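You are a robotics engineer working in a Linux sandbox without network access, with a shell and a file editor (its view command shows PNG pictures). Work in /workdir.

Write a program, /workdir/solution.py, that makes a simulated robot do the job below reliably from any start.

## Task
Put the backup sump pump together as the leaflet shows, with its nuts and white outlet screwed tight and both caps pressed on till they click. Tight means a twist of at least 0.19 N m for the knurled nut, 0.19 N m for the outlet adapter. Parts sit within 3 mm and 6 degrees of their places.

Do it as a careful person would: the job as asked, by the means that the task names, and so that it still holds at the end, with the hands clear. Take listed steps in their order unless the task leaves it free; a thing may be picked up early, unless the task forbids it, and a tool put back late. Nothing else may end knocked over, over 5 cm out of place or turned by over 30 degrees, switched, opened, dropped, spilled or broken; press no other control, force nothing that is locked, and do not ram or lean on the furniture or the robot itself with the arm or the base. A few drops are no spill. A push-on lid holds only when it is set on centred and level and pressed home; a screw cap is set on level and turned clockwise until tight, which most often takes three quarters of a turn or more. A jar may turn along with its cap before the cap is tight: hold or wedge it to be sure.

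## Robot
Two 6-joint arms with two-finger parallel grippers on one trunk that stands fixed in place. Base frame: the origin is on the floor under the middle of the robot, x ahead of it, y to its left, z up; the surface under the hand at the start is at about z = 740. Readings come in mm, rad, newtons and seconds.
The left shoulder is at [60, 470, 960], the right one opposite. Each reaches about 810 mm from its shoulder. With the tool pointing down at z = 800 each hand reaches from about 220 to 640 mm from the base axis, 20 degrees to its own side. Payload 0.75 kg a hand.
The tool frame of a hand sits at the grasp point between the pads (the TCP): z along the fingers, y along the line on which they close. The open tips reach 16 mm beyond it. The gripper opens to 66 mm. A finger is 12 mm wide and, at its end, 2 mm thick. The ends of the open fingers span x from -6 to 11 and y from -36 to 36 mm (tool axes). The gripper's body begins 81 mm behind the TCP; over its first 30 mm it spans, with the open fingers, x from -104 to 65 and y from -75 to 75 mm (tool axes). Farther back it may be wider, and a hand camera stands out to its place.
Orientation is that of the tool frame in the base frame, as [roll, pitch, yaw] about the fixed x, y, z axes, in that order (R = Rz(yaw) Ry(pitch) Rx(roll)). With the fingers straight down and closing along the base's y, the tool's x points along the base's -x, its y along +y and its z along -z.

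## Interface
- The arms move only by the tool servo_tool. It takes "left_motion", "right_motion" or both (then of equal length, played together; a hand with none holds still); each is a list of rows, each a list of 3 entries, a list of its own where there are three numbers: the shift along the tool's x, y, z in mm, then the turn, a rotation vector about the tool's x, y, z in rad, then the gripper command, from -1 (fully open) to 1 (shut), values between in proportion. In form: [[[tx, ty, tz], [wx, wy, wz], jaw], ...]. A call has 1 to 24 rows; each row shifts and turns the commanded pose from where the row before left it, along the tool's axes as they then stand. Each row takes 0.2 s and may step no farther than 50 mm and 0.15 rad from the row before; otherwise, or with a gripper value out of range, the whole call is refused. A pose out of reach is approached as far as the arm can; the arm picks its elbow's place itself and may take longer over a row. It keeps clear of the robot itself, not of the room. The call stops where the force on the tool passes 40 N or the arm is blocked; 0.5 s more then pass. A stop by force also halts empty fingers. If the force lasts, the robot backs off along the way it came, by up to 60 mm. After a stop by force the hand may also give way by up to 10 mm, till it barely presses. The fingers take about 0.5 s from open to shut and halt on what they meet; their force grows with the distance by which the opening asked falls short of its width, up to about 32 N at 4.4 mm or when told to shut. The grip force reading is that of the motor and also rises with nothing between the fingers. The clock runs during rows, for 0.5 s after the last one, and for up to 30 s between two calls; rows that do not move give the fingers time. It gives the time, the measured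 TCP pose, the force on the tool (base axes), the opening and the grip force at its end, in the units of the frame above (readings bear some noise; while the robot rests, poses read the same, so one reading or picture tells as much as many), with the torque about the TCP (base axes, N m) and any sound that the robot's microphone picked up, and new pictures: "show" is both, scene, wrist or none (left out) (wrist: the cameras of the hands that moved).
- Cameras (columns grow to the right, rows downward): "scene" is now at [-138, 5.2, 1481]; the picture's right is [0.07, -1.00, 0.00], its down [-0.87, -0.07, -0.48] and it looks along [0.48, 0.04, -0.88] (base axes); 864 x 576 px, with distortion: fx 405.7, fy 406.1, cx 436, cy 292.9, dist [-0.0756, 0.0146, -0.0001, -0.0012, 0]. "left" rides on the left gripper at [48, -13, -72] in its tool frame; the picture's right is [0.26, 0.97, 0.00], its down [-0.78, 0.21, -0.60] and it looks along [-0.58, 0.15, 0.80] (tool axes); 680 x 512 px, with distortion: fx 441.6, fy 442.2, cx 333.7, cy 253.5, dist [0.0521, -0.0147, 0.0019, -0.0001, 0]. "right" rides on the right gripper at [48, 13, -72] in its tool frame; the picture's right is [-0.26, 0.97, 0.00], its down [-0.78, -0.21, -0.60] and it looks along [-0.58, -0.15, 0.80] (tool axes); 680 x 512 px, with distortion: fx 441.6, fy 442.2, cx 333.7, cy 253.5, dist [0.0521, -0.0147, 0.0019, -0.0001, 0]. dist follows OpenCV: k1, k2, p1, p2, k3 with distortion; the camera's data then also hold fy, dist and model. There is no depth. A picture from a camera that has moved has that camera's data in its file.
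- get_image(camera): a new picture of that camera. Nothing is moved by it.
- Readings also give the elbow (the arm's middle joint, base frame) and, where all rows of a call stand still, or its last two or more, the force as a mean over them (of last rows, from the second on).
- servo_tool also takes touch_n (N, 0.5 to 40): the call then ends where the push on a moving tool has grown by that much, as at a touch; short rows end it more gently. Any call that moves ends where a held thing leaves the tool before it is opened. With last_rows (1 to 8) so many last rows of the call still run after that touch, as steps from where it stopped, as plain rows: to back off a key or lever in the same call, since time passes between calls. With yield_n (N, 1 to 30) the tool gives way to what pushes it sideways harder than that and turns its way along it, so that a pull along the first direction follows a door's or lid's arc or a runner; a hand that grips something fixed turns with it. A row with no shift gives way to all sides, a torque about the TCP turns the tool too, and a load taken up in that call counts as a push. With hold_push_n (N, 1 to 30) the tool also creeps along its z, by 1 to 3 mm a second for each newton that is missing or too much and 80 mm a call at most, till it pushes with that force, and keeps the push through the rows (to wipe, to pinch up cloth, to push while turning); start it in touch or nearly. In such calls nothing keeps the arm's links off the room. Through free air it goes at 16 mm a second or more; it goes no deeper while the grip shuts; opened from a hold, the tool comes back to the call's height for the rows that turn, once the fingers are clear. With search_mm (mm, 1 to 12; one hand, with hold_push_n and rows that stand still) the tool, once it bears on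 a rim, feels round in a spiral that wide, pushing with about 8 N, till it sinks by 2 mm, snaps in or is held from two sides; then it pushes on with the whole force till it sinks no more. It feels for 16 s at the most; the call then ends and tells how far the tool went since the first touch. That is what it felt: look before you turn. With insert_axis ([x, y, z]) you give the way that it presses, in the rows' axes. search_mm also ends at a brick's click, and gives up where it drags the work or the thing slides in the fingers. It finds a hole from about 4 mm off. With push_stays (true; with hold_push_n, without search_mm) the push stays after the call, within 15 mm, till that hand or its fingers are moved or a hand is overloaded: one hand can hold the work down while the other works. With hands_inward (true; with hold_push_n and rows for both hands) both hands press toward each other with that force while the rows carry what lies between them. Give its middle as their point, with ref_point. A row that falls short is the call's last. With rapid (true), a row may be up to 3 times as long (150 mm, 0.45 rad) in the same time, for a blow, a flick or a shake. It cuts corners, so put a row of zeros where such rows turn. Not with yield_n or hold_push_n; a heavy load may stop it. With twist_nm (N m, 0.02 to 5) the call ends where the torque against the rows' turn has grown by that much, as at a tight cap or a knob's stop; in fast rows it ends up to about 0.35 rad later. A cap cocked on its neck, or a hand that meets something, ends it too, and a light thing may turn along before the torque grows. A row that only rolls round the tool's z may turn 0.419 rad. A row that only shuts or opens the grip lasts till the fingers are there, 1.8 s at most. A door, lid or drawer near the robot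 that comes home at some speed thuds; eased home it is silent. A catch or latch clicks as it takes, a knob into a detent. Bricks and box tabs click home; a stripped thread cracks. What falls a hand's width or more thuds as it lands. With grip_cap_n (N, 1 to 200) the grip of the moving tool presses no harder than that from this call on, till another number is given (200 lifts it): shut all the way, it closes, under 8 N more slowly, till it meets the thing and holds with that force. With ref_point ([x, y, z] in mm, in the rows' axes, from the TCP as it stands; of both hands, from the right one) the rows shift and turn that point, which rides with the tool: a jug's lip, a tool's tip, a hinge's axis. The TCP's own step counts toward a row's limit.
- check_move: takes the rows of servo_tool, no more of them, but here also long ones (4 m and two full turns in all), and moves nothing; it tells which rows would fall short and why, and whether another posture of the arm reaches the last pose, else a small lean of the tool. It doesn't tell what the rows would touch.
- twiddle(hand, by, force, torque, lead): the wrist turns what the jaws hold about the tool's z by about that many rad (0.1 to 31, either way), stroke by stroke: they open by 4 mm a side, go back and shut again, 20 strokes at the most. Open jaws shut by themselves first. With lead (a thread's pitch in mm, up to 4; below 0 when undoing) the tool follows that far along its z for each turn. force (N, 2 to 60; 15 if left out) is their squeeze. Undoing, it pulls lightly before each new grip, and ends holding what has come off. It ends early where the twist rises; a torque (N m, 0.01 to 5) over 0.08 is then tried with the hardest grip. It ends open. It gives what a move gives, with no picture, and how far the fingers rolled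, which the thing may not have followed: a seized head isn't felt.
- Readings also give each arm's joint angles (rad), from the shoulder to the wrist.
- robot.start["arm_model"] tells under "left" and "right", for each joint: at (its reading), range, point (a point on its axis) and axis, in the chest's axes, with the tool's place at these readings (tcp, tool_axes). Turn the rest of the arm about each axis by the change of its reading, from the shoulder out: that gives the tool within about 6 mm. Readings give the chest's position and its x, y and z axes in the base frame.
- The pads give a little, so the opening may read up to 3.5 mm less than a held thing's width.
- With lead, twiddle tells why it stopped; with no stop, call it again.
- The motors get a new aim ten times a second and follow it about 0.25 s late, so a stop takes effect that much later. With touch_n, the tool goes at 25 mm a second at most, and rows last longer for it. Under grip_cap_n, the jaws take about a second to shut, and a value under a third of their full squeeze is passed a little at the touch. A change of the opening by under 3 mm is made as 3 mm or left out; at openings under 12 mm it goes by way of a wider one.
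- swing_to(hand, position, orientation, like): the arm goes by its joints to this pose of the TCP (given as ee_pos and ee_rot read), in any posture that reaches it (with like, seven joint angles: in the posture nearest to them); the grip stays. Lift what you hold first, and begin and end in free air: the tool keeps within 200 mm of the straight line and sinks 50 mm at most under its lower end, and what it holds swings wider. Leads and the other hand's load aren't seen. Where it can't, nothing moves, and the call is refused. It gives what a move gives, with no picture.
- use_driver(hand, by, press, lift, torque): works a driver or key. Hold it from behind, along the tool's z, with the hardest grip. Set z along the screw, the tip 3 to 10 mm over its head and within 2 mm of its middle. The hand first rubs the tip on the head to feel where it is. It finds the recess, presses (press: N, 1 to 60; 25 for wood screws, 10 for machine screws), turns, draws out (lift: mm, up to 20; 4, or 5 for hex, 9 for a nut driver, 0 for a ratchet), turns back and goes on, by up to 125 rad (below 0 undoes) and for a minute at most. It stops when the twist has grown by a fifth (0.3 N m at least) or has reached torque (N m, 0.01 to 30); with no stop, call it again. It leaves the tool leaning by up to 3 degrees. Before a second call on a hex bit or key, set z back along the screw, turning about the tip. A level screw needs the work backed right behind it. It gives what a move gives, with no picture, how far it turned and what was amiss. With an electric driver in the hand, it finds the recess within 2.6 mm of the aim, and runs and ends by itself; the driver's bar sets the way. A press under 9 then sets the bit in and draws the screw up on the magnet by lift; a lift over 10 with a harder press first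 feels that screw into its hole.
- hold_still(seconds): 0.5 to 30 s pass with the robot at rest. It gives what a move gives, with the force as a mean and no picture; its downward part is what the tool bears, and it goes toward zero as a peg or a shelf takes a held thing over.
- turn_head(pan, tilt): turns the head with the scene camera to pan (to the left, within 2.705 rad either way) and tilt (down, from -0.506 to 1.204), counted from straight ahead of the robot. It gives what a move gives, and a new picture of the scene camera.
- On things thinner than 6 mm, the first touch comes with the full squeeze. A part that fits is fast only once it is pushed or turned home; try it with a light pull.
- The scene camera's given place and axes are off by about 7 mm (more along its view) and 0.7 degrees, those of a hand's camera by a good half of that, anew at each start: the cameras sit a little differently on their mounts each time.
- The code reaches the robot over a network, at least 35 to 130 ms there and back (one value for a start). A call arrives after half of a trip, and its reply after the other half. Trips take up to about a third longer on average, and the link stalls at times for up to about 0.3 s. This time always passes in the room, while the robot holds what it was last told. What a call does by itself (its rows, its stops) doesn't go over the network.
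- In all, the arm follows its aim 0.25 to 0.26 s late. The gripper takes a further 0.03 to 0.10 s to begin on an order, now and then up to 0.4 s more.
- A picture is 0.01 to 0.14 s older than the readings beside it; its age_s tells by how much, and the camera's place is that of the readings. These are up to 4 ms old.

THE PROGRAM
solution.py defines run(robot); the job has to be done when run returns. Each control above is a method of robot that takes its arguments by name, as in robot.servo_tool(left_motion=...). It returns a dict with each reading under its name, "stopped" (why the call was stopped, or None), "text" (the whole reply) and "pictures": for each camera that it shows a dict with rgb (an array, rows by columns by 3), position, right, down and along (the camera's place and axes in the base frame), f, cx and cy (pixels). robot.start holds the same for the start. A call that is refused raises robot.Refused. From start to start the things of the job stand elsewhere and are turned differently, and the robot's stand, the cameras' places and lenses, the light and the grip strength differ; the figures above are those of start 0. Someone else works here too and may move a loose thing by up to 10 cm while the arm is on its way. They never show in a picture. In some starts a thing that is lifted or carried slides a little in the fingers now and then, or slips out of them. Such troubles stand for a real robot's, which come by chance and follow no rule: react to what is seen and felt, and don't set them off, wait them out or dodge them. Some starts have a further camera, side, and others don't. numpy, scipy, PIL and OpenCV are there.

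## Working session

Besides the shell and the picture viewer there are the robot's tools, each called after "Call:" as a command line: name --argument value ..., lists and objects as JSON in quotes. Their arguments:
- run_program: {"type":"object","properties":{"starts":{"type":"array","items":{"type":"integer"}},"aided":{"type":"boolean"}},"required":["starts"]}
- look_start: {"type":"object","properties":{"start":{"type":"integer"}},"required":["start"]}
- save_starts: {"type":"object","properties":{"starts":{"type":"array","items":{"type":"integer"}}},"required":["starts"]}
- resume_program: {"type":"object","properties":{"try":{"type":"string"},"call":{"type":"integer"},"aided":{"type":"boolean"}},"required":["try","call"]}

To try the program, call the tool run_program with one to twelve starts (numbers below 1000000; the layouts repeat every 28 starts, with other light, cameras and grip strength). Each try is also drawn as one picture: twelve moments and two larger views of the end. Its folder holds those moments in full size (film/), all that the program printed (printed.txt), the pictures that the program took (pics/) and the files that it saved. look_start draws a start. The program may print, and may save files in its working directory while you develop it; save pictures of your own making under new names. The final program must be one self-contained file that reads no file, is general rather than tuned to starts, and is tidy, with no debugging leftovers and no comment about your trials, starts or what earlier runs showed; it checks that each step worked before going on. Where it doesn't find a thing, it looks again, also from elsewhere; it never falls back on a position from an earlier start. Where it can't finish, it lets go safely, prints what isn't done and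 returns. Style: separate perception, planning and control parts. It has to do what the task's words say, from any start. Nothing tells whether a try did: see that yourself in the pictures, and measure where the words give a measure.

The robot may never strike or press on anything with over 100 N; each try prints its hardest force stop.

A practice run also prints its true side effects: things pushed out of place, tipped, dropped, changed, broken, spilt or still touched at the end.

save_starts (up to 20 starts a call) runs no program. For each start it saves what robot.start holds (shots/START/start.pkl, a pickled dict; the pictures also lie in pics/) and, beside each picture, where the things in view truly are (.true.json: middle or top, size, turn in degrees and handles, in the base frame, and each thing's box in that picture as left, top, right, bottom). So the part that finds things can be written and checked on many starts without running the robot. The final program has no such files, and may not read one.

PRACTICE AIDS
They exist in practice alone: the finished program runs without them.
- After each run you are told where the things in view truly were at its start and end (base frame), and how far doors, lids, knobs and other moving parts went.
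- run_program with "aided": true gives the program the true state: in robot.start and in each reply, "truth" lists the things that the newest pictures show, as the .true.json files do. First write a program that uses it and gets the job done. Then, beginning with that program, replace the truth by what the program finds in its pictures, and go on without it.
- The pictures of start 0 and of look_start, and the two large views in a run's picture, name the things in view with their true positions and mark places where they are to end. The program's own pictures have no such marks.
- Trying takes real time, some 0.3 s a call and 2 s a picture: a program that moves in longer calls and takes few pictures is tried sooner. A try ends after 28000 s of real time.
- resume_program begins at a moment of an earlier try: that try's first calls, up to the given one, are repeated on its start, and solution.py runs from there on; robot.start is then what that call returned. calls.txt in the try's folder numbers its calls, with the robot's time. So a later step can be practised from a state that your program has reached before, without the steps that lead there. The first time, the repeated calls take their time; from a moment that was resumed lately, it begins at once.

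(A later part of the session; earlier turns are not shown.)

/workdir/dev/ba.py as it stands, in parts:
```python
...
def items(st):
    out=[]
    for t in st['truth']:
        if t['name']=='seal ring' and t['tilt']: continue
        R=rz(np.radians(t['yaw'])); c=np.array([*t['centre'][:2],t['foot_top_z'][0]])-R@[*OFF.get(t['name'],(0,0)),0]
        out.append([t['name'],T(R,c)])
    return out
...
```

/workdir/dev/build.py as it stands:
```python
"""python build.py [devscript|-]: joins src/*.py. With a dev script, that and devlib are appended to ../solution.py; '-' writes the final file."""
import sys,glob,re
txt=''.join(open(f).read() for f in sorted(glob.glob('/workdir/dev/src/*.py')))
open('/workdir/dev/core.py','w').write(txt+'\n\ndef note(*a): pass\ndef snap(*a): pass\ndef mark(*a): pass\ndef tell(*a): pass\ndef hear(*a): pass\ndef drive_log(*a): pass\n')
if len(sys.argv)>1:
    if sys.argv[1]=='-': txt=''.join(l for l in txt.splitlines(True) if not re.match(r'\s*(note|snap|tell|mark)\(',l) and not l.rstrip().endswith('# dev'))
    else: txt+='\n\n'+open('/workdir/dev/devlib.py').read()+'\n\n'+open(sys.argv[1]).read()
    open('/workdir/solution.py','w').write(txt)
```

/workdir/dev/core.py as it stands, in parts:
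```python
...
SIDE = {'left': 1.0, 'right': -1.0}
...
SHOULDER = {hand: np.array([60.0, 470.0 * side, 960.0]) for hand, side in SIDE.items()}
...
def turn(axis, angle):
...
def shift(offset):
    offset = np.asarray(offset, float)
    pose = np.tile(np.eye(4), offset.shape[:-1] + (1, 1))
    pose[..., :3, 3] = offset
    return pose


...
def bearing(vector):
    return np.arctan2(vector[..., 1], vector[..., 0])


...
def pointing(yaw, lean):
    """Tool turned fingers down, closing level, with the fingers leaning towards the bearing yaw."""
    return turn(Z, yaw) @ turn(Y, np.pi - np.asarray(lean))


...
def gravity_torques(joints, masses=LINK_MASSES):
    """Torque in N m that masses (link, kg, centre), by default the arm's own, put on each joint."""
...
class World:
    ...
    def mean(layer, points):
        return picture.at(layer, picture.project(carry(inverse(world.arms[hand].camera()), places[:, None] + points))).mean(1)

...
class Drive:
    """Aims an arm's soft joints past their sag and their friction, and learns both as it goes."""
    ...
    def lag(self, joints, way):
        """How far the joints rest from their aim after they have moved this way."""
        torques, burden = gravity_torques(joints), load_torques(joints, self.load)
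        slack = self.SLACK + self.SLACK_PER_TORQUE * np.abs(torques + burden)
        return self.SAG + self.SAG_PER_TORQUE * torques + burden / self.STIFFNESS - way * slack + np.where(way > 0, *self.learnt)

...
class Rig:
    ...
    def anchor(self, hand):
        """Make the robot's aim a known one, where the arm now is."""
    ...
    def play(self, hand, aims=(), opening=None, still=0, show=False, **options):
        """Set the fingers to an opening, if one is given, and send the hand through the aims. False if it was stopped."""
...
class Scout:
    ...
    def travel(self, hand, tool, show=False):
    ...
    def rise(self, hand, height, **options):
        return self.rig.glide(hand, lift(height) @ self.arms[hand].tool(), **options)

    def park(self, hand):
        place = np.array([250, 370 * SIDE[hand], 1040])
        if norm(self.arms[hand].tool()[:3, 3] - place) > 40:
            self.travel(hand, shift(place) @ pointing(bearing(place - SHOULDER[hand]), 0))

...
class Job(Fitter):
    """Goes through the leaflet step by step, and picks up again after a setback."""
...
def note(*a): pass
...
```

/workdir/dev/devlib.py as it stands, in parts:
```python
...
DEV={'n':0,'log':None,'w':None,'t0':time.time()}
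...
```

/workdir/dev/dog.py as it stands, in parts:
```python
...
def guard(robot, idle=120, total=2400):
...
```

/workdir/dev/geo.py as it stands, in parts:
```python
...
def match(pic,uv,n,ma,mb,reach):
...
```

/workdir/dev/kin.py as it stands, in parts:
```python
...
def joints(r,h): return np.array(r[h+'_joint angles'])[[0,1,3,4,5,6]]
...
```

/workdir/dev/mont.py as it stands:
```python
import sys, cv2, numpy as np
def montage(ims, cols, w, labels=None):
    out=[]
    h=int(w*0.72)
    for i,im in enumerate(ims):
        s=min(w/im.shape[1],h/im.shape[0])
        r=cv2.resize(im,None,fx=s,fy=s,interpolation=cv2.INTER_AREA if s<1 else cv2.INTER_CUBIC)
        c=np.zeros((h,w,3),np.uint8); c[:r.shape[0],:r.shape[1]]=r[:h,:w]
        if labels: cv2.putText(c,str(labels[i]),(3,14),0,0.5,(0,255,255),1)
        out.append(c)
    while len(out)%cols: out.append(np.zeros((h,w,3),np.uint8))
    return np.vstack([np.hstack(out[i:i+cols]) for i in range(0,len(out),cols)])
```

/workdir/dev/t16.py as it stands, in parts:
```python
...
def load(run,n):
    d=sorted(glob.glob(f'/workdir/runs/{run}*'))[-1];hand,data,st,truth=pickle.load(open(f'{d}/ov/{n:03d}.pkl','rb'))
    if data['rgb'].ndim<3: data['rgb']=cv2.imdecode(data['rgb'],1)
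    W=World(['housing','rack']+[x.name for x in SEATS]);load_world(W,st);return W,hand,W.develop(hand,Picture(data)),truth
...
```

```bash
cd /workdir/dev; cat > t24.py <<'E'
from core import *
import pickle,glob,sys
np.set_printoptions(precision=2,suppress=True,linewidth=220)
def recs(run):
    out=[];f=open(glob.glob('/workdir/runs/%s/drive.pkl'%run)[0],'rb')
    while True:
        try: out.append(pickle.load(f))
        except EOFError: return out
if __name__=='__main__':
    for r in sorted(glob.glob('/workdir/runs/04*/drive.pkl')): print(r,len(recs(r.split('/')[-2])),end='; ')
    print()
    R=recs(sys.argv[1]);hand=sys.argv[2];j=[int(c) for c in sys.argv[3]]
    for r in R:
        if r['hand']!=hand: continue
        d=np.degrees;T=gravity_torques(r['end'])
        print('%5.0f n%2d f%d s%d'%(r['reply']['clock'],len(r['path']),r['free'],r['still']),' | '.join('q%6.1f T%5.1f w%+d mv%6.2f dA%6.2f e-a%6.2f err%5.2f'%(d(r['end'][i]),T[i],r['way'][i],d(r['end'][i]-r['start'][i]),d(r['aim'][i]-r['aim0'][i]),d(r['end'][i]-r['aim'][i]),d(r['end'][i]-r['path'][-1][i])) for i in j))
E
python t24.py 041_start102 left 12 | head -60
```

```text
/workdir/runs/041_start101/drive.pkl 14; /workdir/runs/041_start102/drive.pkl 73; /workdir/runs/041_start103/drive.pkl 73; /workdir/runs/041_start104/drive.pkl 14; /workdir/runs/041_start105/drive.pkl 14; /workdir/runs/041_start106/drive.pkl 14; /workdir/runs/041_start107/drive.pkl 14; /workdir/runs/041_start108/drive.pkl 17; /workdir/runs/041_start109/drive.pkl 30; /workdir/runs/041_start110/drive.pkl 14; /workdir/runs/041_start111/drive.pkl 59; /workdir/runs/041_start112/drive.pkl 14; 
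    7 n26 f1 s0 q -26.8 T  2.2 w-1 mv-42.35 dA-42.53 e-a  0.61 err 0.62 | q 120.8 T  4.2 w+1 mv 44.50 dA 44.47 e-a  0.26 err 0.75
   22 n28 f1 s2 q  19.4 T  7.4 w+1 mv 46.35 dA 46.47 e-a  0.31 err 0.39 | q  77.3 T  4.1 w-1 mv-43.80 dA-44.21 e-a  0.89 err 0.29
   27 n17 f1 s2 q  11.5 T  6.9 w-1 mv -7.86 dA -9.14 e-a  1.58 err-0.04 | q  80.3 T  4.4 w+1 mv  3.04 dA  3.78 e-a  0.15 err-0.00
   32 n20 f1 s2 q  28.4 T  8.7 w+1 mv 16.95 dA 18.26 e-a  0.27 err 0.06 | q  55.4 T  4.4 w-1 mv-24.90 dA-25.64 e-a  0.89 err 0.08
   37 n20 f1 s2 q  26.6 T  8.2 w-1 mv -1.79 dA -3.61 e-a  2.09 err 0.18 | q  52.8 T  4.1 w-1 mv -2.61 dA -2.21 e-a  0.50 err-0.37
   44 n27 f1 s2 q  25.7 T  7.9 w-1 mv -0.97 dA -0.72 e-a  1.84 err-0.14 | q  58.0 T  3.9 w+1 mv  5.18 dA  5.57 e-a  0.10 err 0.07
   52 n32 f1 s0 q -27.4 T  2.2 w-1 mv-53.03 dA-51.88 e-a  0.70 err 0.08 | q 120.0 T  4.2 w+1 mv 62.01 dA 62.14 e-a -0.03 err-0.12
  106 n24 f1 s2 q  10.1 T  6.0 w+1 mv 37.71 dA 38.04 e-a  0.06 err-0.19 | q 101.2 T  3.6 w-1 mv-19.22 dA-20.09 e-a  1.24 err 0.66
  114 n28 f1 s2 q  47.5 T  9.7 w+1 mv 37.41 dA 37.00 e-a  0.46 err 0.27 | q  38.9 T  3.9 w-1 mv-62.29 dA-61.70 e-a  0.65 err-0.40
  162 n44 f1 s0 q -27.7 T  2.1 w-1 mv-75.15 dA-75.29 e-a  0.61 err-0.09 | q 120.4 T  4.2 w+1 mv 81.54 dA 81.91 e-a  0.28 err 0.17
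  221 n36 f1 s2 q  31.7 T  8.0 w+1 mv 59.63 dA 59.57 e-a  0.39 err 0.08 | q  92.7 T  3.5 w-1 mv-28.03 dA-28.52 e-a  1.07 err 0.23
  223 n 3 f1 s1 q  35.8 T  8.2 w+1 mv  4.10 dA  4.09 e-a  0.39 err 0.02 | q  93.2 T  3.3 w+1 mv  0.48 dA  1.42 e-a  0.13 err-0.19
  225 n 3 f1 s1 q  38.3 T  8.2 w+1 mv  2.57 dA  2.51 e-a  0.45 err 0.07 | q  93.3 T  3.1 w+1 mv  0.12 dA -0.12 e-a  0.37 err 0.18
  226 n 1 f1 s0 q  38.0 T  8.2 w-1 mv -0.27 dA -1.95 e-a  2.13 err 0.08 | q  93.2 T  3.2 w+1 mv -0.11 dA  0.21 e-a  0.05 err-0.26
  228 n 1 f1 s0 q  38.0 T  8.2 w-1 mv -0.09 dA -0.06 e-a  2.09 err-0.01 | q  93.2 T  3.2 w+1 mv  0.06 dA  0.18 e-a -0.07 err-0.20
  229 n 1 f1 s0 q  37.9 T  8.2 w-1 mv -0.08 dA  0.00 e-a  2.01 err-0.09 | q  93.3 T  3.2 w+1 mv  0.11 dA  0.14 e-a -0.10 err-0.09
  230 n 1 f1 s0 q  37.9 T  8.2 w+1 mv  0.03 dA  1.64 e-a  0.40 err-0.06 | q  93.6 T  3.1 w+1 mv  0.28 dA  0.06 e-a  0.11 err 0.19
  234 n 5 f1 s1 q  33.3 T  8.1 w-1 mv -4.72 dA -6.31 e-a  2.10 err 0.06 | q  93.1 T  3.4 w-1 mv -0.65 dA -1.10 e-a  0.65 err-0.19
  237 n 7 f1 s2 q  32.1 T  7.8 w-1 mv -1.24 dA -1.31 e-a  2.18 err 0.15 | q  96.8 T  3.3 w+1 mv  3.70 dA  4.43 e-a -0.08 err-0.06
  239 n 6 f0 s0 q  36.4 T  8.0 w+1 mv  4.29 dA  5.98 e-a  0.49 err-0.01 | q  97.0 T  3.1 w+1 mv  0.25 dA  0.43 e-a -0.26 err-0.20
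  242 n 2 f1 s1 q  33.0 T  7.9 w-1 mv -3.34 dA -4.67 e-a  1.79 err-0.36 | q  96.9 T  3.2 w-1 mv -0.04 dA -1.12 e-a  0.80 err 0.11
  248 n20 f1 s2 q  37.0 T  9.0 w+1 mv  3.98 dA  5.49 e-a  0.28 err-0.09 | q  74.4 T  4.0 w-1 mv-22.59 dA-23.03 e-a  1.24 err 0.47
  251 n 4 f1 s1 q  40.9 T  9.1 w+1 mv  3.90 dA  3.56 e-a  0.62 err 0.31 | q  75.2 T  3.8 w+1 mv  0.87 dA  2.30 e-a -0.19 err-0.38
  253 n 5 f1 s1 q  44.6 T  9.2 w+1 mv  3.77 dA  3.71 e-a  0.68 err 0.15 | q  75.6 T  3.7 w+1 mv  0.36 dA  0.27 e-a -0.11 err-0.03
  255 n 1 f1 s0 q  44.1 T  9.2 w-1 mv -0.56 dA -1.88 e-a  2.00 err-0.35 | q  76.0 T  3.7 w+1 mv  0.37 dA  0.03 e-a  0.23 err 0.33
  264 n 2 f1 s1 q  40.4 T  8.8 w-1 mv -3.37 dA -4.40 e-a  2.26 err 0.26 | q  83.4 T  3.6 w+1 mv  9.02 dA 10.12 e-a -0.49 err-0.62
  273 n 4 f1 s0 q  35.5 T  8.5 w-1 mv -4.42 dA -5.21 e-a  2.13 err 0.01 | q  81.3 T  3.7 w-1 mv -1.58 dA -1.84 e-a  0.74 err-0.07
  279 n21 f1 s2 q  22.2 T  6.8 w-1 mv-13.32 dA-12.84 e-a  1.65 err-0.10 | q 108.7 T  3.2 w+1 mv 27.46 dA 28.27 e-a -0.07 err 0.26
  281 n 4 f1 s1 q  27.1 T  7.0 w+1 mv  4.94 dA  6.23 e-a  0.37 err-0.14 | q 109.4 T  2.9 w+1 mv  0.66 dA  0.58 e-a  0.00 err 0.16
  283 n 3 f1 s1 q  29.7 T  7.1 w+1 mv  2.62 dA  2.83 e-a  0.16 err-0.25 | q 109.2 T  2.8 w-1 mv -0.16 dA -1.16 e-a  1.00 err 0.07
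  285 n 1 f1 s0 q  30.0 T  7.1 w+1 mv  0.26 dA  0.11 e-a  0.31 err 0.07 | q 108.8 T  2.8 w-1 mv -0.38 dA -0.02 e-a  0.64 err-0.34
  289 n 5 f1 s1 q  25.1 T  7.0 w-1 mv -4.98 dA -6.59 e-a  2.02 err 0.44 | q 107.7 T  3.1 w-1 mv -0.99 dA -0.78 e-a  0.30 err-0.44
  292 n 8 f1 s2 q  18.2 T  6.0 w-1 mv -6.88 dA -6.34 e-a  1.48 err-0.19 | q 121.0 T  2.8 w+1 mv 13.28 dA 13.63 e-a -0.05 err 0.29
  295 n 7 f0 s0 q  23.9 T  6.2 w+1 mv  5.62 dA  7.06 e-a  0.04 err-0.33 | q 121.5 T  2.4 w+1 mv  0.49 dA  0.61 e-a -0.17 err-0.04
  298 n 2 f1 s1 q  21.2 T  6.1 w-1 mv -3.18 dA -4.57 e-a  1.93 err 0.37 | q 120.9 T  2.6 w-1 mv -0.62 dA -0.81 e-a  0.07 err-0.48
  302 n15 f1 s2 q  27.6 T  7.9 w+1 mv  6.38 dA  7.65 e-a  0.66 err 0.11 | q  91.4 T  3.7 w-1 mv-29.56 dA-29.76 e-a  0.27 err 0.06
  305 n 4 f1 s1 q  31.3 T  8.1 w+1 mv  3.77 dA  4.14 e-a  0.28 err-0.35 | q  92.5 T  3.5 w+1 mv  1.11 dA  1.42 e-a -0.04 err 0.28
  308 n 6 f1 s1 q  36.1 T  8.2 w+1 mv  4.79 dA  4.58 e-a  0.49 err 0.10 | q  92.6 T  3.3 w-1 mv  0.08 dA -0.56 e-a  0.60 err 0.23
  309 n 1 f1 s0 q  35.9 T  8.2 w-1 mv -0.26 dA -1.96 e-a  2.19 err-0.03 | q  92.6 T  3.4 w-1 mv  0.02 dA -0.05 e-a  0.68 err 0.14
  319 n 5 f1 s1 q  30.3 T  7.5 w-1 mv -5.18 dA -5.69 e-a  1.76 err-0.29 | q 103.0 T  3.1 w+1 mv 11.62 dA 11.84 e-a  0.23 err 0.19
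  328 n 4 f1 s0 q  25.0 T  7.3 w-1 mv -4.96 dA -5.89 e-a  1.97 err 0.19 | q  99.5 T  3.4 w-1 mv -1.51 dA -1.81 e-a  0.74 err 0.03
  338 n32 f1 s0 q -27.0 T  2.2 w-1 mv-51.96 dA-51.19 e-a  1.12 err 0.33 | q 119.7 T  4.2 w+1 mv 20.29 dA 21.18 e-a -0.21 err-0.39
  412 n44 f1 s2 q  47.6 T 10.1 w+1 mv 74.96 dA 75.18 e-a  0.58 err 0.01 | q  57.9 T  4.3 w-1 mv-62.13 dA-62.79 e-a  0.77 err 0.20
  414 n 3 f1 s1 q  53.3 T 10.4 w+1 mv  5.66 dA  5.51 e-a  0.73 err 0.15 | q  53.6 T  4.3 w-1 mv -4.37 dA -3.91 e-a  0.32 err-0.40
  417 n 5 f1 s1 q  58.2 T 10.6 w+1 mv  4.96 dA  4.98 e-a  0.72 err 0.03 | q  49.6 T  4.3 w-1 mv -3.99 dA -4.20 e-a  0.52 err 0.09
  418 n 1 f1 s0 q  58.4 T 10.6 w+1 mv  0.11 dA -0.02 e-a  0.85 err 0.14 | q  49.3 T  4.3 w-1 mv -0.28 dA -0.12 e-a  0.36 err-0.13
  423 n 5 f1 s1 q  54.5 T 10.6 w-1 mv -3.90 dA -4.96 e-a  1.98 err-0.67 | q  48.4 T  4.4 w-1 mv -0.73 dA -0.47 e-a -0.08 err 0.77
  426 n 7 f1 s0 q  50.4 T 10.4 w-1 mv -4.10 dA -4.18 e-a  2.06 err-0.92 | q  40.5 T  4.5 w-1 mv -7.94 dA -9.76 e-a  1.74 err 1.34
  434 n17 f1 s2 q  29.5 T  8.6 w-1 mv-20.86 dA-21.65 e-a  2.09 err 0.16 | q  73.0 T  4.3 w+1 mv 32.74 dA 34.17 e-a -0.60 err-0.89
```

```bash
cd /workdir/dev; cat > t25.py <<'E'
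from t24 import *
d=np.degrees
data=[]
for run in ['041_start102','041_start103','041_start111','041_start109']:
    R=recs(run)
    for hand in SIDE:
        S=[r for r in R if r['hand']==hand and r['done'] and r['free'] and not r['load']]
        if len(S)>15: data.append((run,hand,S))
ks=np.arange(1,400,.5)
for j in range(6):
    tot=np.zeros(len(ks));line=[]
    for run,hand,S in data:
        q=np.array([r['end'] for r in S]);w=np.array([r['way'][j] for r in S]);T=gravity_torques(q)[:,j]
        mv=np.array([(r['end']-r['start'])[j] for r in S]);y=d(np.array([(r['end']-r['aim'])[j] for r in S]))
        ok=(np.abs(d(mv))>.6)
        A=np.c_[np.ones(len(S)),T,w,w*np.abs(T)][ok];y=y[ok];qq=q[ok,j];ww=w[ok]
        c=np.linalg.lstsq(A,y,rcond=1e-3)[0];r0=y-A@c
        sc=[]
        for k in ks:
            B=np.c_[A,np.sin(k*qq),np.cos(k*qq)];rr=y-B@np.linalg.lstsq(B,y,rcond=1e-3)[0];sc.append(rr@rr/(r0@r0))
        sc=np.array(sc);tot+=np.log(sc)*len(y)
        print(j,run[-3:],hand,len(y),'coef',c,'sd %.2f'%r0.std(),'best k',ks[sc.argmin()],'%.2f'%sc.min())
    o=np.argsort(tot)[:5];print('   joint',j,ks[o],tot[o],'median',np.median(tot))
E
OMP_NUM_THREADS=1 python t25.py
```

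```text
0 102 left 21 coef [-0.02  0.   -0.12  0.  ] sd 0.11 best k 394.0 0.60
0 102 right 14 coef [ 0.18  0.   -0.08  0.  ] sd 0.13 best k 271.0 0.23
0 103 left 19 coef [-0.11  0.   -0.13  0.  ] sd 0.16 best k 392.0 0.50
0 103 right 14 coef [ 0.02  0.   -0.04  0.  ] sd 0.08 best k 149.5 0.44
0 111 left 17 coef [-0.11  0.   -0.15  0.  ] sd 0.24 best k 3.5 0.39
0 109 left 12 coef [-0.06  0.   -0.11  0.  ] sd 0.11 best k 153.0 0.25
   joint 0 [271.5 271.   56.  109.   55.5] [-38.75 -38.44 -36.3  -35.82 -35.3 ] median -15.139189285941919
1 102 left 38 coef [-0.11  0.16 -0.49 -0.04] sd 0.16 best k 165.5 0.62
1 102 right 18 coef [-0.18  0.13 -0.44 -0.04] sd 0.25 best k 133.0 0.47
1 103 left 39 coef [ 0.02  0.16 -0.05 -0.09] sd 0.17 best k 8.0 0.47
1 103 right 18 coef [-0.05  0.13 -0.25 -0.08] sd 0.10 best k 105.5 0.56
1 111 left 37 coef [-0.06  0.13 -0.44 -0.04] sd 0.24 best k 9.5 0.79
1 109 left 19 coef [-0.04  0.14 -0.28 -0.07] sd 0.13 best k 61.5 0.50
   joint 1 [8.  8.5 9.  1.  7.5] [-47.49 -47.48 -45.95 -45.94 -45.37] median -13.37588666669524
2 102 left 32 coef [-0.3   0.17  0.29 -0.18] sd 0.32 best k 373.0 0.66
2 102 right 18 coef [ 1.9  -0.28 -1.48  0.23] sd 0.28 best k 197.5 0.47
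2 103 left 37 coef [-0.28  0.15 -0.4   0.  ] sd 0.32 best k 3.5 0.54
2 103 right 16 coef [ 1.57 -0.21 -3.23  0.64] sd 0.24 best k 22.0 0.49
2 111 left 35 coef [-0.25  0.26  0.19 -0.12] sd 0.42 best k 111.0 0.67
2 109 left 15 coef [ 0.62 -0.01 -0.68  0.05] sd 0.16 best k 368.5 0.33
   joint 2 [5.  5.5 4.5 4.  3.5] [-46.06 -42.94 -42.94 -41.05 -39.15] median -15.14715867808749
3 102 left 18 coef [-0.03  3.74 -0.14  3.73] sd 0.15 best k 165.0 0.36
3 102 right 17 coef [ 0.07  0.28 -0.12 -0.16] sd 0.30 best k 21.0 0.24
3 103 left 12 coef [ 0.09 -1.61 -0.03 -5.58] sd 0.11 best k 303.0 0.35
3 103 right 17 coef [ 0.05  0.2  -0.05  0.16] sd 0.20 best k 221.5 0.45
3 111 left 17 coef [ 0.09  0.35 -0.05  0.26] sd 0.14 best k 113.5 0.50
3 109 left 8 coef [  0.01 -28.57  -0.03 -30.22] sd 0.11 best k 399.5 0.57
   joint 3 [335.5 336.  162.5 155.  155.5] [-43.63 -43.52 -41.87 -41.33 -40.13] median -22.03929719476383
4 102 left 41 coef [ 0.01  0.17 -0.1  -0.41] sd 0.28 best k 308.0 0.58
4 102 right 19 coef [-0.03  0.47 -0.2  -0.04] sd 0.10 best k 140.0 0.29
4 103 left 44 coef [-0.02  0.51 -0.17  0.22] sd 0.28 best k 8.5 0.52
4 103 right 18 coef [-0.09  0.1  -0.17  0.03] sd 0.17 best k 257.0 0.44
4 111 left 39 coef [-0.2   0.03 -0.21  0.15] sd 0.27 best k 177.5 0.71
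4 109 left 19 coef [-0.11  1.12 -0.27  0.51] sd 0.16 best k 304.5 0.44
   joint 4 [308.5 307.  308.  307.5 309. ] [-43.02 -42.96 -42.67 -42.65 -42.49] median -15.356872061761875
5 102 left 29 coef [-0.06  0.   -0.13  0.  ] sd 0.24 best k 66.0 0.59
5 102 right 18 coef [-0.1   0.   -0.25  0.  ] sd 0.34 best k 30.5 0.36
5 103 left 22 coef [-0.26  0.   -0.15  0.  ] sd 0.24 best k 24.5 0.52
5 103 right 17 coef [-0.06  0.   -0.22  0.  ] sd 0.22 best k 370.5 0.57
5 111 left 25 coef [ 0.05  0.   -0.2   0.  ] sd 0.29 best k 24.5 0.40
5 109 left 14 coef [-0.05  0.   -0.14  0.  ] sd 0.21 best k 105.5 0.34
   joint 5 [ 24.5 179.   56.   56.5  48. ] [-43.38 -37.91 -37.06 -36.84 -36.71] median -14.87048005483327
```

```bash
cd /workdir/dev; cat > t26.py <<'E'
from t24 import *
d=np.degrees
R=recs('041_start102')
for r in R[14:50]:
    h=r['hand'];q=np.array(r['reply'][h+'_joint angles'])[[0,1,3,4,5,6]]
    print('%5.0f'%r['reply']['clock'],h[0],d(r['end']-q),'q-aim',d(q-r['aim']),'w',r['way'].astype(int),'F',r['reply'][h+'_ft_force'])
E
OMP_NUM_THREADS=1 python t26.py
```

```text
  106 l [-24.    -0.03   0.03  -8.76  -0.04 -94.06] q-aim [23.8   0.09  1.21  8.92 -0.29 94.34] w [ 1  1 -1 -1 -1 -1] F [-5.4, 1.4, -0.3]
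  114 l [-16.06  -0.04  -0.04  -7.54   0.08 -91.  ] q-aim [15.85  0.5   0.69  7.47 -0.02 91.08] w [ 1  1 -1  1  1  1] F [-15.4, 2.7, -2.2]
  162 l [-53.88  -0.19   0.08  -3.65  -0.04   0.11] q-aim [53.82  0.79  0.19  3.87 -0.12 -0.48] w [-1 -1  1  1 -1  1] F [4.9, -1.6, 2.9]
  200 r [-0.06 -0.17  0.14 -0.   -0.05  0.05] q-aim [ 0.21  0.45  0.83 -0.16 -0.26 -0.37] w [-1  1 -1  1  1  1] F [-9.6, -3.4, -2.5]
  212 r [-0.07 -0.11  0.16  0.02 -0.05 -0.11] q-aim [ 0.13  1.12 -0.28 -0.03  0.26  0.29] w [ 1 -1  1 -1 -1 -1] F [4.4, 3.2, 3.5]
  221 l [-86.79  -0.14   0.2   -5.07  -0.12   2.7 ] q-aim [86.86  0.53  0.87  4.92 -0.2  -2.74] w [-1  1 -1 -1 -1  1] F [-4.1, 4.7, 2.1]
  223 l [-87.01  -0.17   0.05  -4.62  -0.     2.16] q-aim [87.1   0.56  0.08  4.43  0.02 -2.  ] w [-1  1  1  1 -1 -1] F [1.4, -0.4, 4.1]
  225 l [-86.8   -0.18   0.17  -4.36  -0.03   3.72] q-aim [86.65  0.63  0.2   4.56  0.03 -3.71] w [ 1  1  1 -1 -1  1] F [-1.8, 2.4, 2.2]
  226 l [-86.81  -0.06   0.06  -4.29   0.04   2.05] q-aim [86.7   2.19 -0.01  4.69  0.21 -2.37] w [ 1 -1  1 -1 -1 -1] F [5.0, -3.5, -3.9]
  228 l [-86.81  -0.03   0.12  -4.29  -0.1    2.63] q-aim [86.71  2.13 -0.19  4.89  0.34 -3.21] w [ 1 -1  1 -1 -1  1] F [2.8, -1.1, -4.1]
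  229 l [-86.82  -0.11   0.12  -4.3   -0.07   2.63] q-aim [86.71  2.12 -0.22  5.07  0.17 -3.38] w [ 1 -1  1 -1 -1  1] F [6.3, -6.4, -3.6]
  230 l [-86.81  -0.08   0.11  -5.04   0.03   3.15] q-aim [86.72  0.48  0.    5.59 -0.21 -3.78] w [ 1  1  1 -1  1  1] F [0.8, -1.4, 3.1]
  234 l [-86.2   -0.1    0.18  -6.81  -0.06   6.13] q-aim [86.18  2.21  0.48  6.7  -0.04 -5.95] w [ 1 -1 -1  1  1 -1] F [0.0, -0.9, -5.0]
  237 l [-103.     -0.13    0.15   -6.24   -0.05    4.21] q-aim [103.25   2.31  -0.23   6.16  -0.03  -3.84] w [-1 -1  1  1 -1 -1] F [5.6, -6.5, -4.4]
  239 l [-103.17   -0.14    0.12   -5.82   -0.15    3.25] q-aim [103.49   0.63  -0.38   5.83   0.4   -2.92] w [-1  1  1  1 -1 -1] F [1.3, -0.7, 5.7]
  242 l [-103.23   -0.14    0.17   -5.45   -0.1     2.59] q-aim [103.38   1.92   0.63   5.48   0.04  -2.52] w [-1 -1 -1  1  1 -1] F [0.0, -0.7, -5.7]
  248 l [ -71.42   -0.16    0.16   -8.39    0.02 -122.23] q-aim [ 71.44   0.44   1.08   8.59  -0.49 122.45] w [ 1  1 -1 -1  1 -1] F [-7.5, 5.9, -0.1]
  251 l [ -71.82   -0.05    0.06   -7.8     0.06 -122.22] q-aim [ 72.13   0.67  -0.25   7.47   0.59 122.53] w [-1  1  1  1 -1 -1] F [-1.2, 0.3, 2.1]
  253 l [ -72.21   -0.18    0.08   -7.78   -0.11 -122.48] q-aim [ 72.41   0.86  -0.18   7.54   0.91 122.58] w [-1  1  1  1 -1 -1] F [-1.9, 2.5, 3.5]
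  255 l [ -72.22   -0.22    0.28   -7.24   -0.19 -121.68] q-aim [ 72.12   2.22  -0.04   7.26   0.52 121.56] w [ 1 -1  1  1 -1  1] F [10.4, -7.2, -3.5]
  264 l [ -70.39   -0.15    0.07   -8.21   -0.01 -123.16] q-aim [ 70.28   2.41  -0.55   8.56   0.46 123.48] w [ 1 -1  1 -1 -1 -1] F [8.3, -6.8, -4.1]
  273 l [ -71.03   -0.19    0.19   -8.31    0.02 -130.36] q-aim [ 70.86   2.32   0.55   8.31  -0.41 130.27] w [ 1 -1 -1  1  1 -1] F [0.7, -0.9, -4.5]
  279 l [-83.96  -0.1    0.03  -4.44   0.06   5.85] q-aim [84.13  1.76 -0.1   4.28  0.26 -5.99] w [-1 -1  1  1 -1  1] F [6.6, -5.6, -3.7]
  281 l [-84.    -0.09   0.06  -4.62  -0.05   5.97] q-aim [84.24  0.46 -0.05  4.44  0.36 -5.48] w [-1  1  1  1 -1 -1] F [0.1, 0.4, 3.5]
  283 l [-84.13  -0.16   0.12  -4.4   -0.05   5.55] q-aim [84.39  0.32  0.87  4.32 -0.09 -5.22] w [-1  1 -1  1 -1 -1] F [-3.9, 4.0, 2.6]
  285 l [-84.18  -0.19   0.14  -4.28  -0.1    5.61] q-aim [84.4   0.5   0.5   4.22  0.1  -5.17] w [-1  1 -1  1  1 -1] F [-5.8, 5.3, 2.1]
  289 l [-84.58  -0.08   0.11  -3.19  -0.03   3.44] q-aim [84.59  2.1   0.19  3.45  0.38 -3.82] w [-1 -1 -1  1  1 -1] F [0.3, 0.1, -5.6]
  292 l [-95.79  -0.14   0.1   -2.41   0.06 -22.16] q-aim [95.94  1.62 -0.15  2.44  0.16 22.29] w [-1 -1  1  1 -1 -1] F [5.8, -5.6, -3.7]
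  295 l [-95.97  -0.14   0.08  -2.62  -0.03 -21.84] q-aim [96.04  0.18 -0.25  2.62  0.62 22.27] w [-1  1  1  1 -1 -1] F [-1.5, 3.9, 14.5]
  298 l [-96.59  -0.13   0.14  -2.15   0.07 -23.28] q-aim [96.36  2.06 -0.07  2.59  0.15 22.82] w [-1 -1 -1  1  1 -1] F [0.4, 1.1, -5.5]
  302 l [ -68.42   -0.11    0.09  -10.41   -0.06 -115.09] q-aim [ 68.22   0.77   0.18  10.43   0.21 115.17] w [ 1  1 -1 -1  1 -1] F [-6.5, 4.0, -0.1]
  305 l [ -69.38   -0.07    0.     -8.21    0.   -117.08] q-aim [ 69.27   0.35  -0.04   8.45   0.24 116.67] w [-1  1  1  1 -1 -1] F [1.5, -0.7, 2.1]
  308 l [ -69.41   -0.21    0.14   -9.52    0.   -114.93] q-aim [ 69.34   0.69   0.46   9.43   0.44 115.13] w [-1  1 -1 -1 -1  1] F [-5.4, 4.0, 2.5]
  309 l [ -69.42   -0.12    0.17   -8.73   -0.06 -116.29] q-aim [ 69.29   2.31   0.51   8.95  -0.08 116.09] w [-1 -1 -1  1 -1 -1] F [2.7, -1.7, -4.0]
  319 l [ -72.77   -0.17    0.06   -5.78   -0.03 -168.  ] q-aim [ 73.03   1.93   0.17   5.51  -0.16 168.49] w [-1 -1  1  1 -1 -1] F [6.5, -4.4, -2.9]
  328 l [ -74.29   -0.07   -0.01   -4.28    0.01 -169.78] q-aim [ 74.35   2.05   0.75   4.25  -0.51 169.77] w [-1 -1 -1  1  1 -1] F [0.2, 0.0, -4.6]
```

```bash
cd /workdir/dev; cat > t27.py <<'E'
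from t24 import *
d=np.degrees
seqs=[]
for run in ['041_start102','041_start103','041_start111','041_start109']:
    R=recs(run)
    for hand in SIDE:
        S=[r for r in R if r['hand']==hand and r['done'] and r['free'] and not r['load']]
        D=Drive();out=[]
        for r in S:
            before=r['start'] if len(r['path'])<4 else r['path'][-4]
            D.learnt[:]=0;y=r['end']-r['aim']-D.lag(r['end'],r['way']);D.learnt[:]=r['learnt'];old=r['end']-r['aim']-D.lag(r['end'],r['way'])
            out.append((d(r['end']),r['way'],d(y),d(r['end']-before)*r['way']>.1,d(old),len(r['path'])<8))
        seqs.append(out)
def gp(j,p):
    a0,b0,a1,b1,L,n=np.abs(p);res=[];ll=0
    for S in seqs:
        S=[s for s in S if s[3][j]]
        if len(S)<3: continue
        q=np.array([s[0][j] for s in S]);w=np.array([s[1][j] for s in S]);y=np.array([s[2][j] for s in S]);sm=np.array([s[5] for s in S])
        k=np.exp(-np.abs(q[:,None]-q)/L);ww=np.outer(w,w)
        K=a0**2+b0**2*ww+(a1**2+b1**2*ww)*k+n*n*np.eye(len(q))
        C=np.linalg.cholesky(K);z=np.linalg.solve(C,y);ll+=z@z/2+np.log(np.diag(C)).sum();res+=list((z*np.diag(C))[sm])
    return ll,np.sqrt(np.mean(np.square(res)))
from scipy.optimize import minimize
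for j in range(6):
    sel=[s for S in seqs for s in S if s[3][j] and s[5]]
    r=min((minimize(lambda p:gp(j,p)[0],[.1,.1,.1,.1,L,.1],method='Nelder-Mead',options=dict(maxfev=500)) for L in (2,15)),key=lambda r:r.fun)
    print(j,len(sel),'model %.2f'%np.sqrt(np.mean([s[2][j]**2 for s in sel])),'old %.2f'%np.sqrt(np.mean([s[4][j]**2 for s in sel])),'gp %.2f'%gp(j,r.x)[1],np.abs(r.x), 'mean by way',[round(np.mean([s[2][j] for S in seqs for s in S if s[3][j] and s[1][j]==w]),2) for w in (1,-1)])
E
OMP_NUM_THREADS=1 python t27.py
```

```text
0 34 model 0.15 old 0.15 gp 0.13 [0.07 0.03 0.08 0.   9.82 0.15] mean by way [np.float64(-0.04), np.float64(-0.0)]
1 103 model 0.73 old 0.25 gp 0.22 [0.63 0.   0.1  0.07 9.7  0.18] mean by way [np.float64(0.65), np.float64(0.65)]
2 95 model 0.75 old 0.32 gp 0.33 [0.62 0.04 0.15 0.11 4.52 0.25] mean by way [np.float64(0.61), np.float64(0.62)]
3 61 model 0.29 old 0.28 gp 0.27 [ 0.    0.    0.12  0.11 13.25  0.19] mean by way [np.float64(0.15), np.float64(-0.06)]
4 106 model 0.37 old 0.32 gp 0.29 [0.2  0.03 0.12 0.01 6.77 0.23] mean by way [np.float64(-0.16), np.float64(-0.24)]
5 76 model 0.33 old 0.35 gp 0.31 [0.09 0.03 0.21 0.   0.62 0.19] mean by way [np.float64(-0.11), np.float64(-0.0)]
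```

```bash
cd /workdir/dev; cat > y5.py <<'E'
def run(robot):
    robot=guard(robot,total=1500)
    w=DEV['w']=Job(robot);rig=w.rig;h='left';arm=w.arms[h];D=rig.drives[h];d=np.degrees
    np.set_printoptions(precision=2)
    rig.anchor(h);w.park(h)
    p=np.array([520,150,960.]);w.travel(h,shift(p)@pointing(bearing(p-SHOULDER[h]),0.1)@turn(Z,.5))
    w.rise(h,-40)
    q0,a0=arm.joints.copy(),D.aim.copy();note('q',d(q0));out=[]
    def go(j,s,**k):
        a=D.aim.copy();a[j]+=np.radians(s);rig.play(h,[a],**k);out.append((j,d(D.aim-a0),d(arm.joints-q0)))
    for i in range(5): go(0,0)
    for j in (4,0,3,2,1):
        st={1:.3,2:.2}.get(j,.15)
        for s,n in ((1,8),(-1,16),(1,8)):
            for i in range(n): go(j,s*st)
    pickle.dump(out,open('stairs.pkl','wb'))
E
python build.py y5.py
```

```text
(no output)
```

Call:
run_program --starts '[102]'

```text
start 102: the program ran to its end; ended at 156 s after 171 calls; force stops 0; side effects: none; picture: runs/042_start102/film.png
truly, at the start (base frame, mm): pump housing middle [503.0, 89.0, 782.0], turned -87.0 degrees; impeller shaft middle [590.0, -95.0, 782.0], turned -90.0 degrees; impeller middle [692.0, 542.0, 766.0], turned -80.0 degrees; seal ring middle [376.0, 385.0, 755.0], turned -92.0 degrees; pump motor middle [541.0, 353.0, 776.0], turned -56.0 degrees; check poppet middle [379.0, 36.0, 759.0], turned 55.0 degrees; riser pipe middle [406.0, -235.0, 780.0], turned -16.0 degrees; float rod middle [590.0, -215.0, 811.0], turned -90.0 degrees; float bumper middle [386.0, 152.0, 747.0], turned -59.0 degrees; float middle [712.0, -217.0, 765.0], turned 100.0 degrees; knurled nut middle [620.0, 167.0, 748.0], turned -62.0 degrees; knurled nut middle [351.0, 201.0, 748.0], turned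 142.0 degrees; knurled nut middle [487.0, -206.0, 748.0], turned -20.0 degrees; terminal cap middle [557.0, 496.0, 750.0], turned -36.0 degrees; outlet adapter middle [534.0, -300.0, 763.0], turned 175.0 degrees; float stop middle [319.0, 55.0, 749.0], turned -128.0 degrees
truly, at the end (base frame, mm): pump housing middle [503.0, 89.0, 782.0], turned -87.0 degrees; impeller shaft middle [590.0, -95.0, 782.0], turned -90.0 degrees; impeller middle [692.0, 542.0, 766.0], turned -80.0 degrees; seal ring middle [376.0, 385.0, 755.0], turned -92.0 degrees; pump motor middle [541.0, 353.0, 776.0], turned -56.0 degrees; check poppet middle [379.0, 36.0, 759.0], turned 55.0 degrees; riser pipe middle [406.0, -235.0, 780.0], turned -16.0 degrees; float rod middle [590.0, -215.0, 811.0], turned -90.0 degrees; float bumper middle [386.0, 152.0, 747.0], turned -59.0 degrees; float middle [712.0, -217.0, 765.0], turned 100.0 degrees; knurled nut middle [620.0, 167.0, 748.0], turned -62.0 degrees; knurled nut middle [351.0, 201.0, 748.0], turned 142.0 degrees; knurled nut middle [487.0, -206.0, 748.0], turned -20.0 degrees; terminal cap middle [557.0, 496.0, 750.0], turned -36.0 degrees; outlet adapter middle [534.0, -300.0, 763.0], turned 175.0 degrees; float stop middle [319.0, 55.0, 749.0], turned -128.0 degrees
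```

```bash
cd /workdir/dev; cat > t28.py <<'E'
import pickle,numpy as np,cv2
out=pickle.load(open('/workdir/runs/042_start102/stairs.pkl','rb'))
A=np.array([o[1] for o in out]);Q=np.array([o[2] for o in out])
im=np.full((900,1100,3),255,np.uint8)
for j in range(6):
    y0=75+150*j;sc={1:25,2:35}.get(j,45)
    cv2.line(im,(0,y0),(1100,y0),(220,220,220));cv2.putText(im,'j%d  (%d px/deg)'%(j,sc),(3,y0-50),0,.5,(0,0,0))
    for V,c in((A,(255,0,0)),(Q,(0,0,255))):
        cv2.polylines(im,[np.c_[10+6.5*np.arange(len(V)),y0-sc*V[:,j]].astype(np.int32)],False,c,1,cv2.LINE_AA)
cv2.imwrite('/workdir/view/a.png',im)
E
python t28.py
```

```text
(no output)
```

View /workdir/view/a.png

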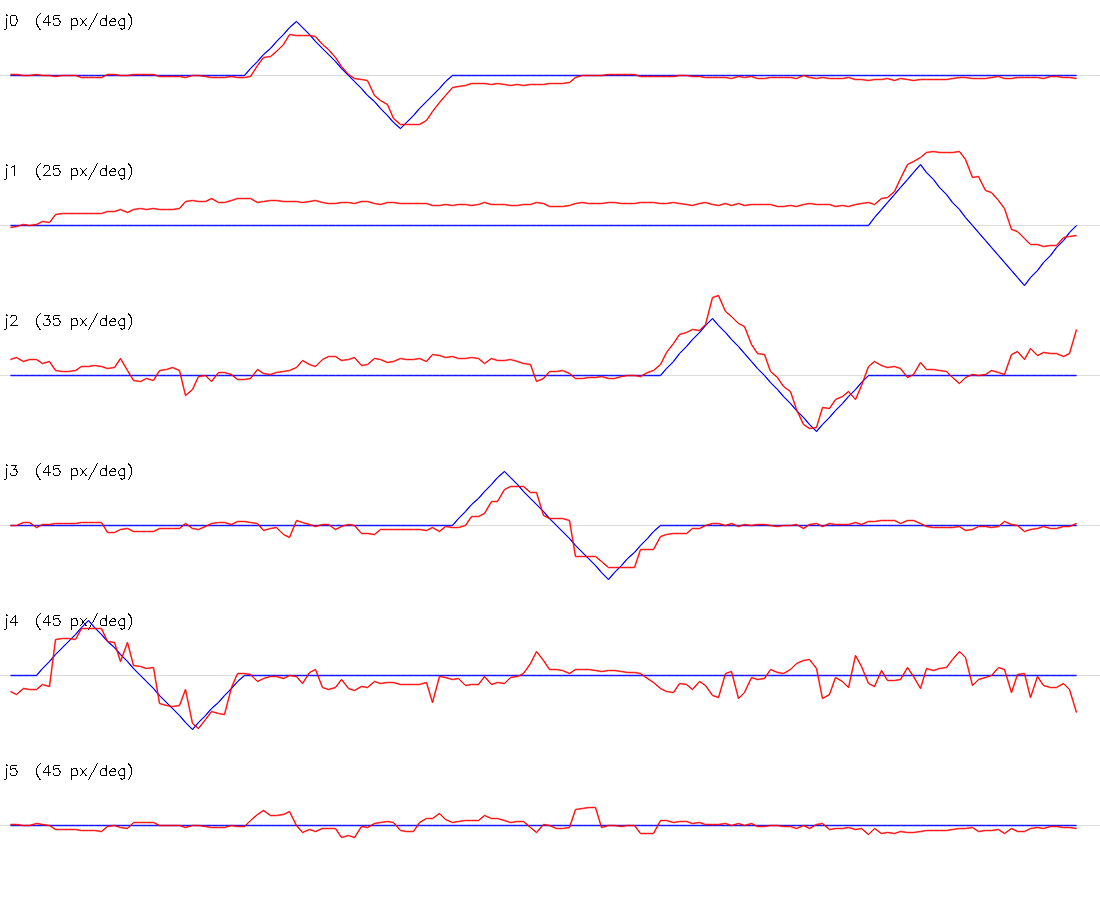

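```bash
cd /workdir/dev; cat > t29.py <<'E'
import re,glob,collections,numpy as np,sys
np.set_printoptions(precision=2,suppress=True,linewidth=200)
D=collections.defaultdict(list)
for f in glob.glob('/workdir/runs/%s/log.txt'%sys.argv[1]):
    for l in open(f):
        m=re.match(r'\s*[\d.]+\s+(\w+) q([\d.]+) c(-?[\d.]+) s(\d+) n(\d+) sh([\d.]+)',l)
        if m: D[m[1]].append([float(x) for x in m.groups()[1:]])
for k,v in D.items():
    v=np.array(v);v=v[(v[:,4]>.6)&(v[:,3]>60)]
    if len(v): print('%9s'%k,len(v),'q',np.percentile(v[:,0],[2,10,50]),'c',np.percentile(v[:,1],[2,10,50]),'s',np.percentile(v[:,2],[50,90,98]),'rejected %.2f'%np.mean((v[:,0]<.52)|(v[:,0]+.5*np.minimum(v[:,1],.7)<.87)|(v[:,2]>30)))
E
python t29.py '04[01]*'; for r in 040_start4 040_start6 040_start10 040_start22; do echo $r; W=150 ./lg $r | grep -E 'SETBACK|GIVEN' | head -12; done
```

```text
  housing 413 q [0.49 0.72 0.81] c [0.66 0.74 0.83] s [0. 2. 8.] rejected 0.03
    riser 120 q [0.58 0.78 0.9 ] c [0.42 0.56 0.78] s [0.5 3.  4. ] rejected 0.04
  adapter 195 q [0.27 0.55 0.8 ] c [0.32 0.39 0.84] s [0.   2.   6.24] rejected 0.16
    float 136 q [0.8  0.87 0.96] c [0.73 0.79 0.87] s [0.  1.  4.9] rejected 0.01
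 impeller 120 q [0.66 0.79 0.9 ] c [0.48 0.53 0.67] s [0. 2. 5.] rejected 0.02
    motor 287 q [0.52 0.68 0.84] c [0.69 0.79 0.86] s [0. 1. 3.] rejected 0.02
     stop 3 q [0.96 0.96 0.98] c [0.84 0.84 0.85] s [1.   4.2  4.84] rejected 0.00
   poppet 49 q [0.84 0.88 0.95] c [0.27 0.49 0.79] s [0.   2.   5.08] rejected 0.00
      nut 324 q [0.66 0.81 0.88] c [0.23 0.36 0.71] s [0.   2.   5.54] rejected 0.02
   bumper 23 q [0.58 0.65 0.8 ] c [0.71 0.72 0.8 ] s [0.   3.8  4.56] rejected 0.00
      rod 81 q [0.05 0.11 0.94] c [0.   0.01 0.74] s [ 0.   6.  12.4] rejected 0.40
     rack 74 q [0.92 0.93 0.97] c [0.72 0.75 0.79] s [1. 2. 4.] rejected 0.00
    shaft 27 q [0.87 0.9  0.97] c [0.71 0.74 0.78] s [0.   1.   1.48] rejected 0.00
     ring 103 q [0.71 0.77 0.88] c [0.73 0.77 0.87] s [0.   2.8  6.96] rejected 0.00
      cap 29 q [0.85 0.9  0.98] c [0.77 0.83 0.9 ] s [0.   1.   7.08] rejected 0.00
040_start4
 145.1 SETBACK the adapter is not seen where it should be
1158.5 SETBACK the rod is not seen where it should be
1196.0 SETBACK the right arm was stopped on its way
1234.0 SETBACK the rod is not seen where it should be
1275.2 SETBACK the rod is not seen where it should be
1316.4 SETBACK the rod is not seen where it should be
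1316.4 GIVEN UP the rod is not seen where it should be
040_start6
 136.6 SETBACK the nut is not in the hand
 321.7 SETBACK the fingers have no room to press on the impeller
1029.1 SETBACK the rod does not go in
1393.7 SETBACK the rod is not in the hand
1627.7 SETBACK not found: rod
040_start10
 582.0 SETBACK the fingers did not get the nut
 835.1 SETBACK not found: nut
040_start22
 229.3 SETBACK the housing is not seen where it should be
1163.2 SETBACK the rod does not go in
1269.0 SETBACK the adapter is not seen where it should be
1316.4 SETBACK the adapter is not seen where it should be
1363.5 SETBACK the adapter is not seen where it should be
1411.2 SETBACK the adapter is not seen where it should be
1459.1 SETBACK the adapter is not seen where it should be
1459.1 GIVEN UP the adapter is not seen where it should be
```

```bash
cd /workdir/dev; W=170 ./lg 040_start4 | awk '$1>1105 && $1<1200' | cut -c1-150 | head -40; cat ov.py | head -20
```

```text
1106.6     pic 181 right seen riser | miss bumper8
1106.6   settle [ 0.1 -0.5 -0. ]
1108.2   shut riser 31.9 32.1
1110.0     pic 182 right seen riser | miss bumper8
1110.0   in hand [-0.5  0.2 -0.4 -0.   0.2 -0.2]
1118.5     pic 183 right seen adapter nut housing motor riser | miss bumper8
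1120.4     pic 184 right seen adapter nut housing motor riser | miss bumper8
1120.4   at [-0.6 -0.4 34.5  0.3  0.4 -0.2]
1122.1     pic 185 right seen adapter nut housing motor riser | miss bumper8
1122.1   at [-0.1 -0.2 24.9 -0.  -0.1  0. ]
1122.1   settle [ 0.2  0.1 -0.1]
1124.0     pic 186 right seen housing motor riser adapter | miss bumper8
1124.0   lowered 13 [ 0.2 -0.  13.9 -0.1 -0.1  0.3] [1.6, 3.2, 2.5]
1124.0    TRUE riser pipe in housing [118.   0.  89.] foot [829.0, 909.0] tilt 0 yaw -132.0
1124.0    TRUE outlet adapter in housing [118.   1.  50.] foot [790.0, 837.0] tilt 0 yaw -42.0
1125.8     pic 187 right seen housing motor riser adapter | miss bumper8
1125.8   lowered -2.0 [ 0.4 -0.4  0.4 -0.2 -0.2  0.3] [-2.2, -1.7, 3.5]
1125.8    TRUE riser pipe in housing [117.    1.1  75. ] foot [815.0, 895.0] tilt 0 yaw -132.0
1125.8    TRUE outlet adapter in housing [118.   1.  50.] foot [790.0, 837.0] tilt 0 yaw -42.0
1128.8     pic 188 right seen adapter nut housing motor riser | miss bumper8
1128.8   rests [ 0.2 -0.3  0.4  0.1 -0.1  0. ]
1128.8    TRUE riser pipe in housing [117.    1.1  75. ] foot [815.0, 895.0] tilt 0 yaw -132.0
1128.8    TRUE outlet adapter in housing [118.   1.  50.] foot [790.0, 837.0] tilt 0 yaw -42.0
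1130.4 [real 1305] CHECKPOINT fit riser call 504 1130.4_3653_635
1130.4 [real 1305] ===== rod
1130.4 leg rod right hand 11.6 goal [ 0. inf] lean 45.0
1149.8     pic 189 right seen rod rack float | miss bumper8
1151.6     pic 190 right seen rod rack float | miss bumper8
1155.5     pic 191 right seen rod rack float | miss bumper8
1155.5   settle [ 0.8  0.2 -0.3]
1156.8   shut rod 6.4 31.7
1158.5     pic 192 right seen stop rack float | miss rod1 bumper8
1158.5 SETBACK the rod is not seen where it should be
1160.7 search [] left 74.78 [557.8  55.7 976. ]
1180.9 lost bumper
1180.9     pic 193 left seen bumper rack float | miss rod1
1180.9 search [] left 29.03 [441.3 -19.  888.6]
1186.4     pic 194 left seen stop rack float | miss rod1
1186.4 [real 1349] ===== rod
1186.4   meeting 2.97 (array([372.6,  -3.8, 938.9]), 10.786155105035524, 14.999999999999982)
"""python ov.py run n1 n2 ... [-w width] : montage of overlay pictures to view/a.png"""
import sys,glob,cv2
from mont import montage
a=sys.argv[1:];w=None;cols=None
if '-w' in a: i=a.index('-w');w=int(a[i+1]);del a[i:i+2]
d=sorted(glob.glob(f'/workdir/runs/{a[0]}*'))[-1];ns=[]
for x in a[1:]:
    if '-' in x: p,q=x.split('-');ns+=range(int(p),int(q)+1)
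    else: ns.append(int(x))
ims=[cv2.imread(f'{d}/ov/{n:03d}.jpg') for n in ns];ims=[i for i in ims if i is not None]
cols=1 if len(ims)==1 else 2 if len(ims)<=4 else 3 if len(ims)<=9 else 4
cv2.imwrite('/workdir/view/a.png',montage(ims,cols,w or (680 if cols<3 else 520 if cols==3 else 400)))
```

```bash
cd /workdir/dev; python ov.py 040_start4 191 192 193 194
```

```text
(no output)
```

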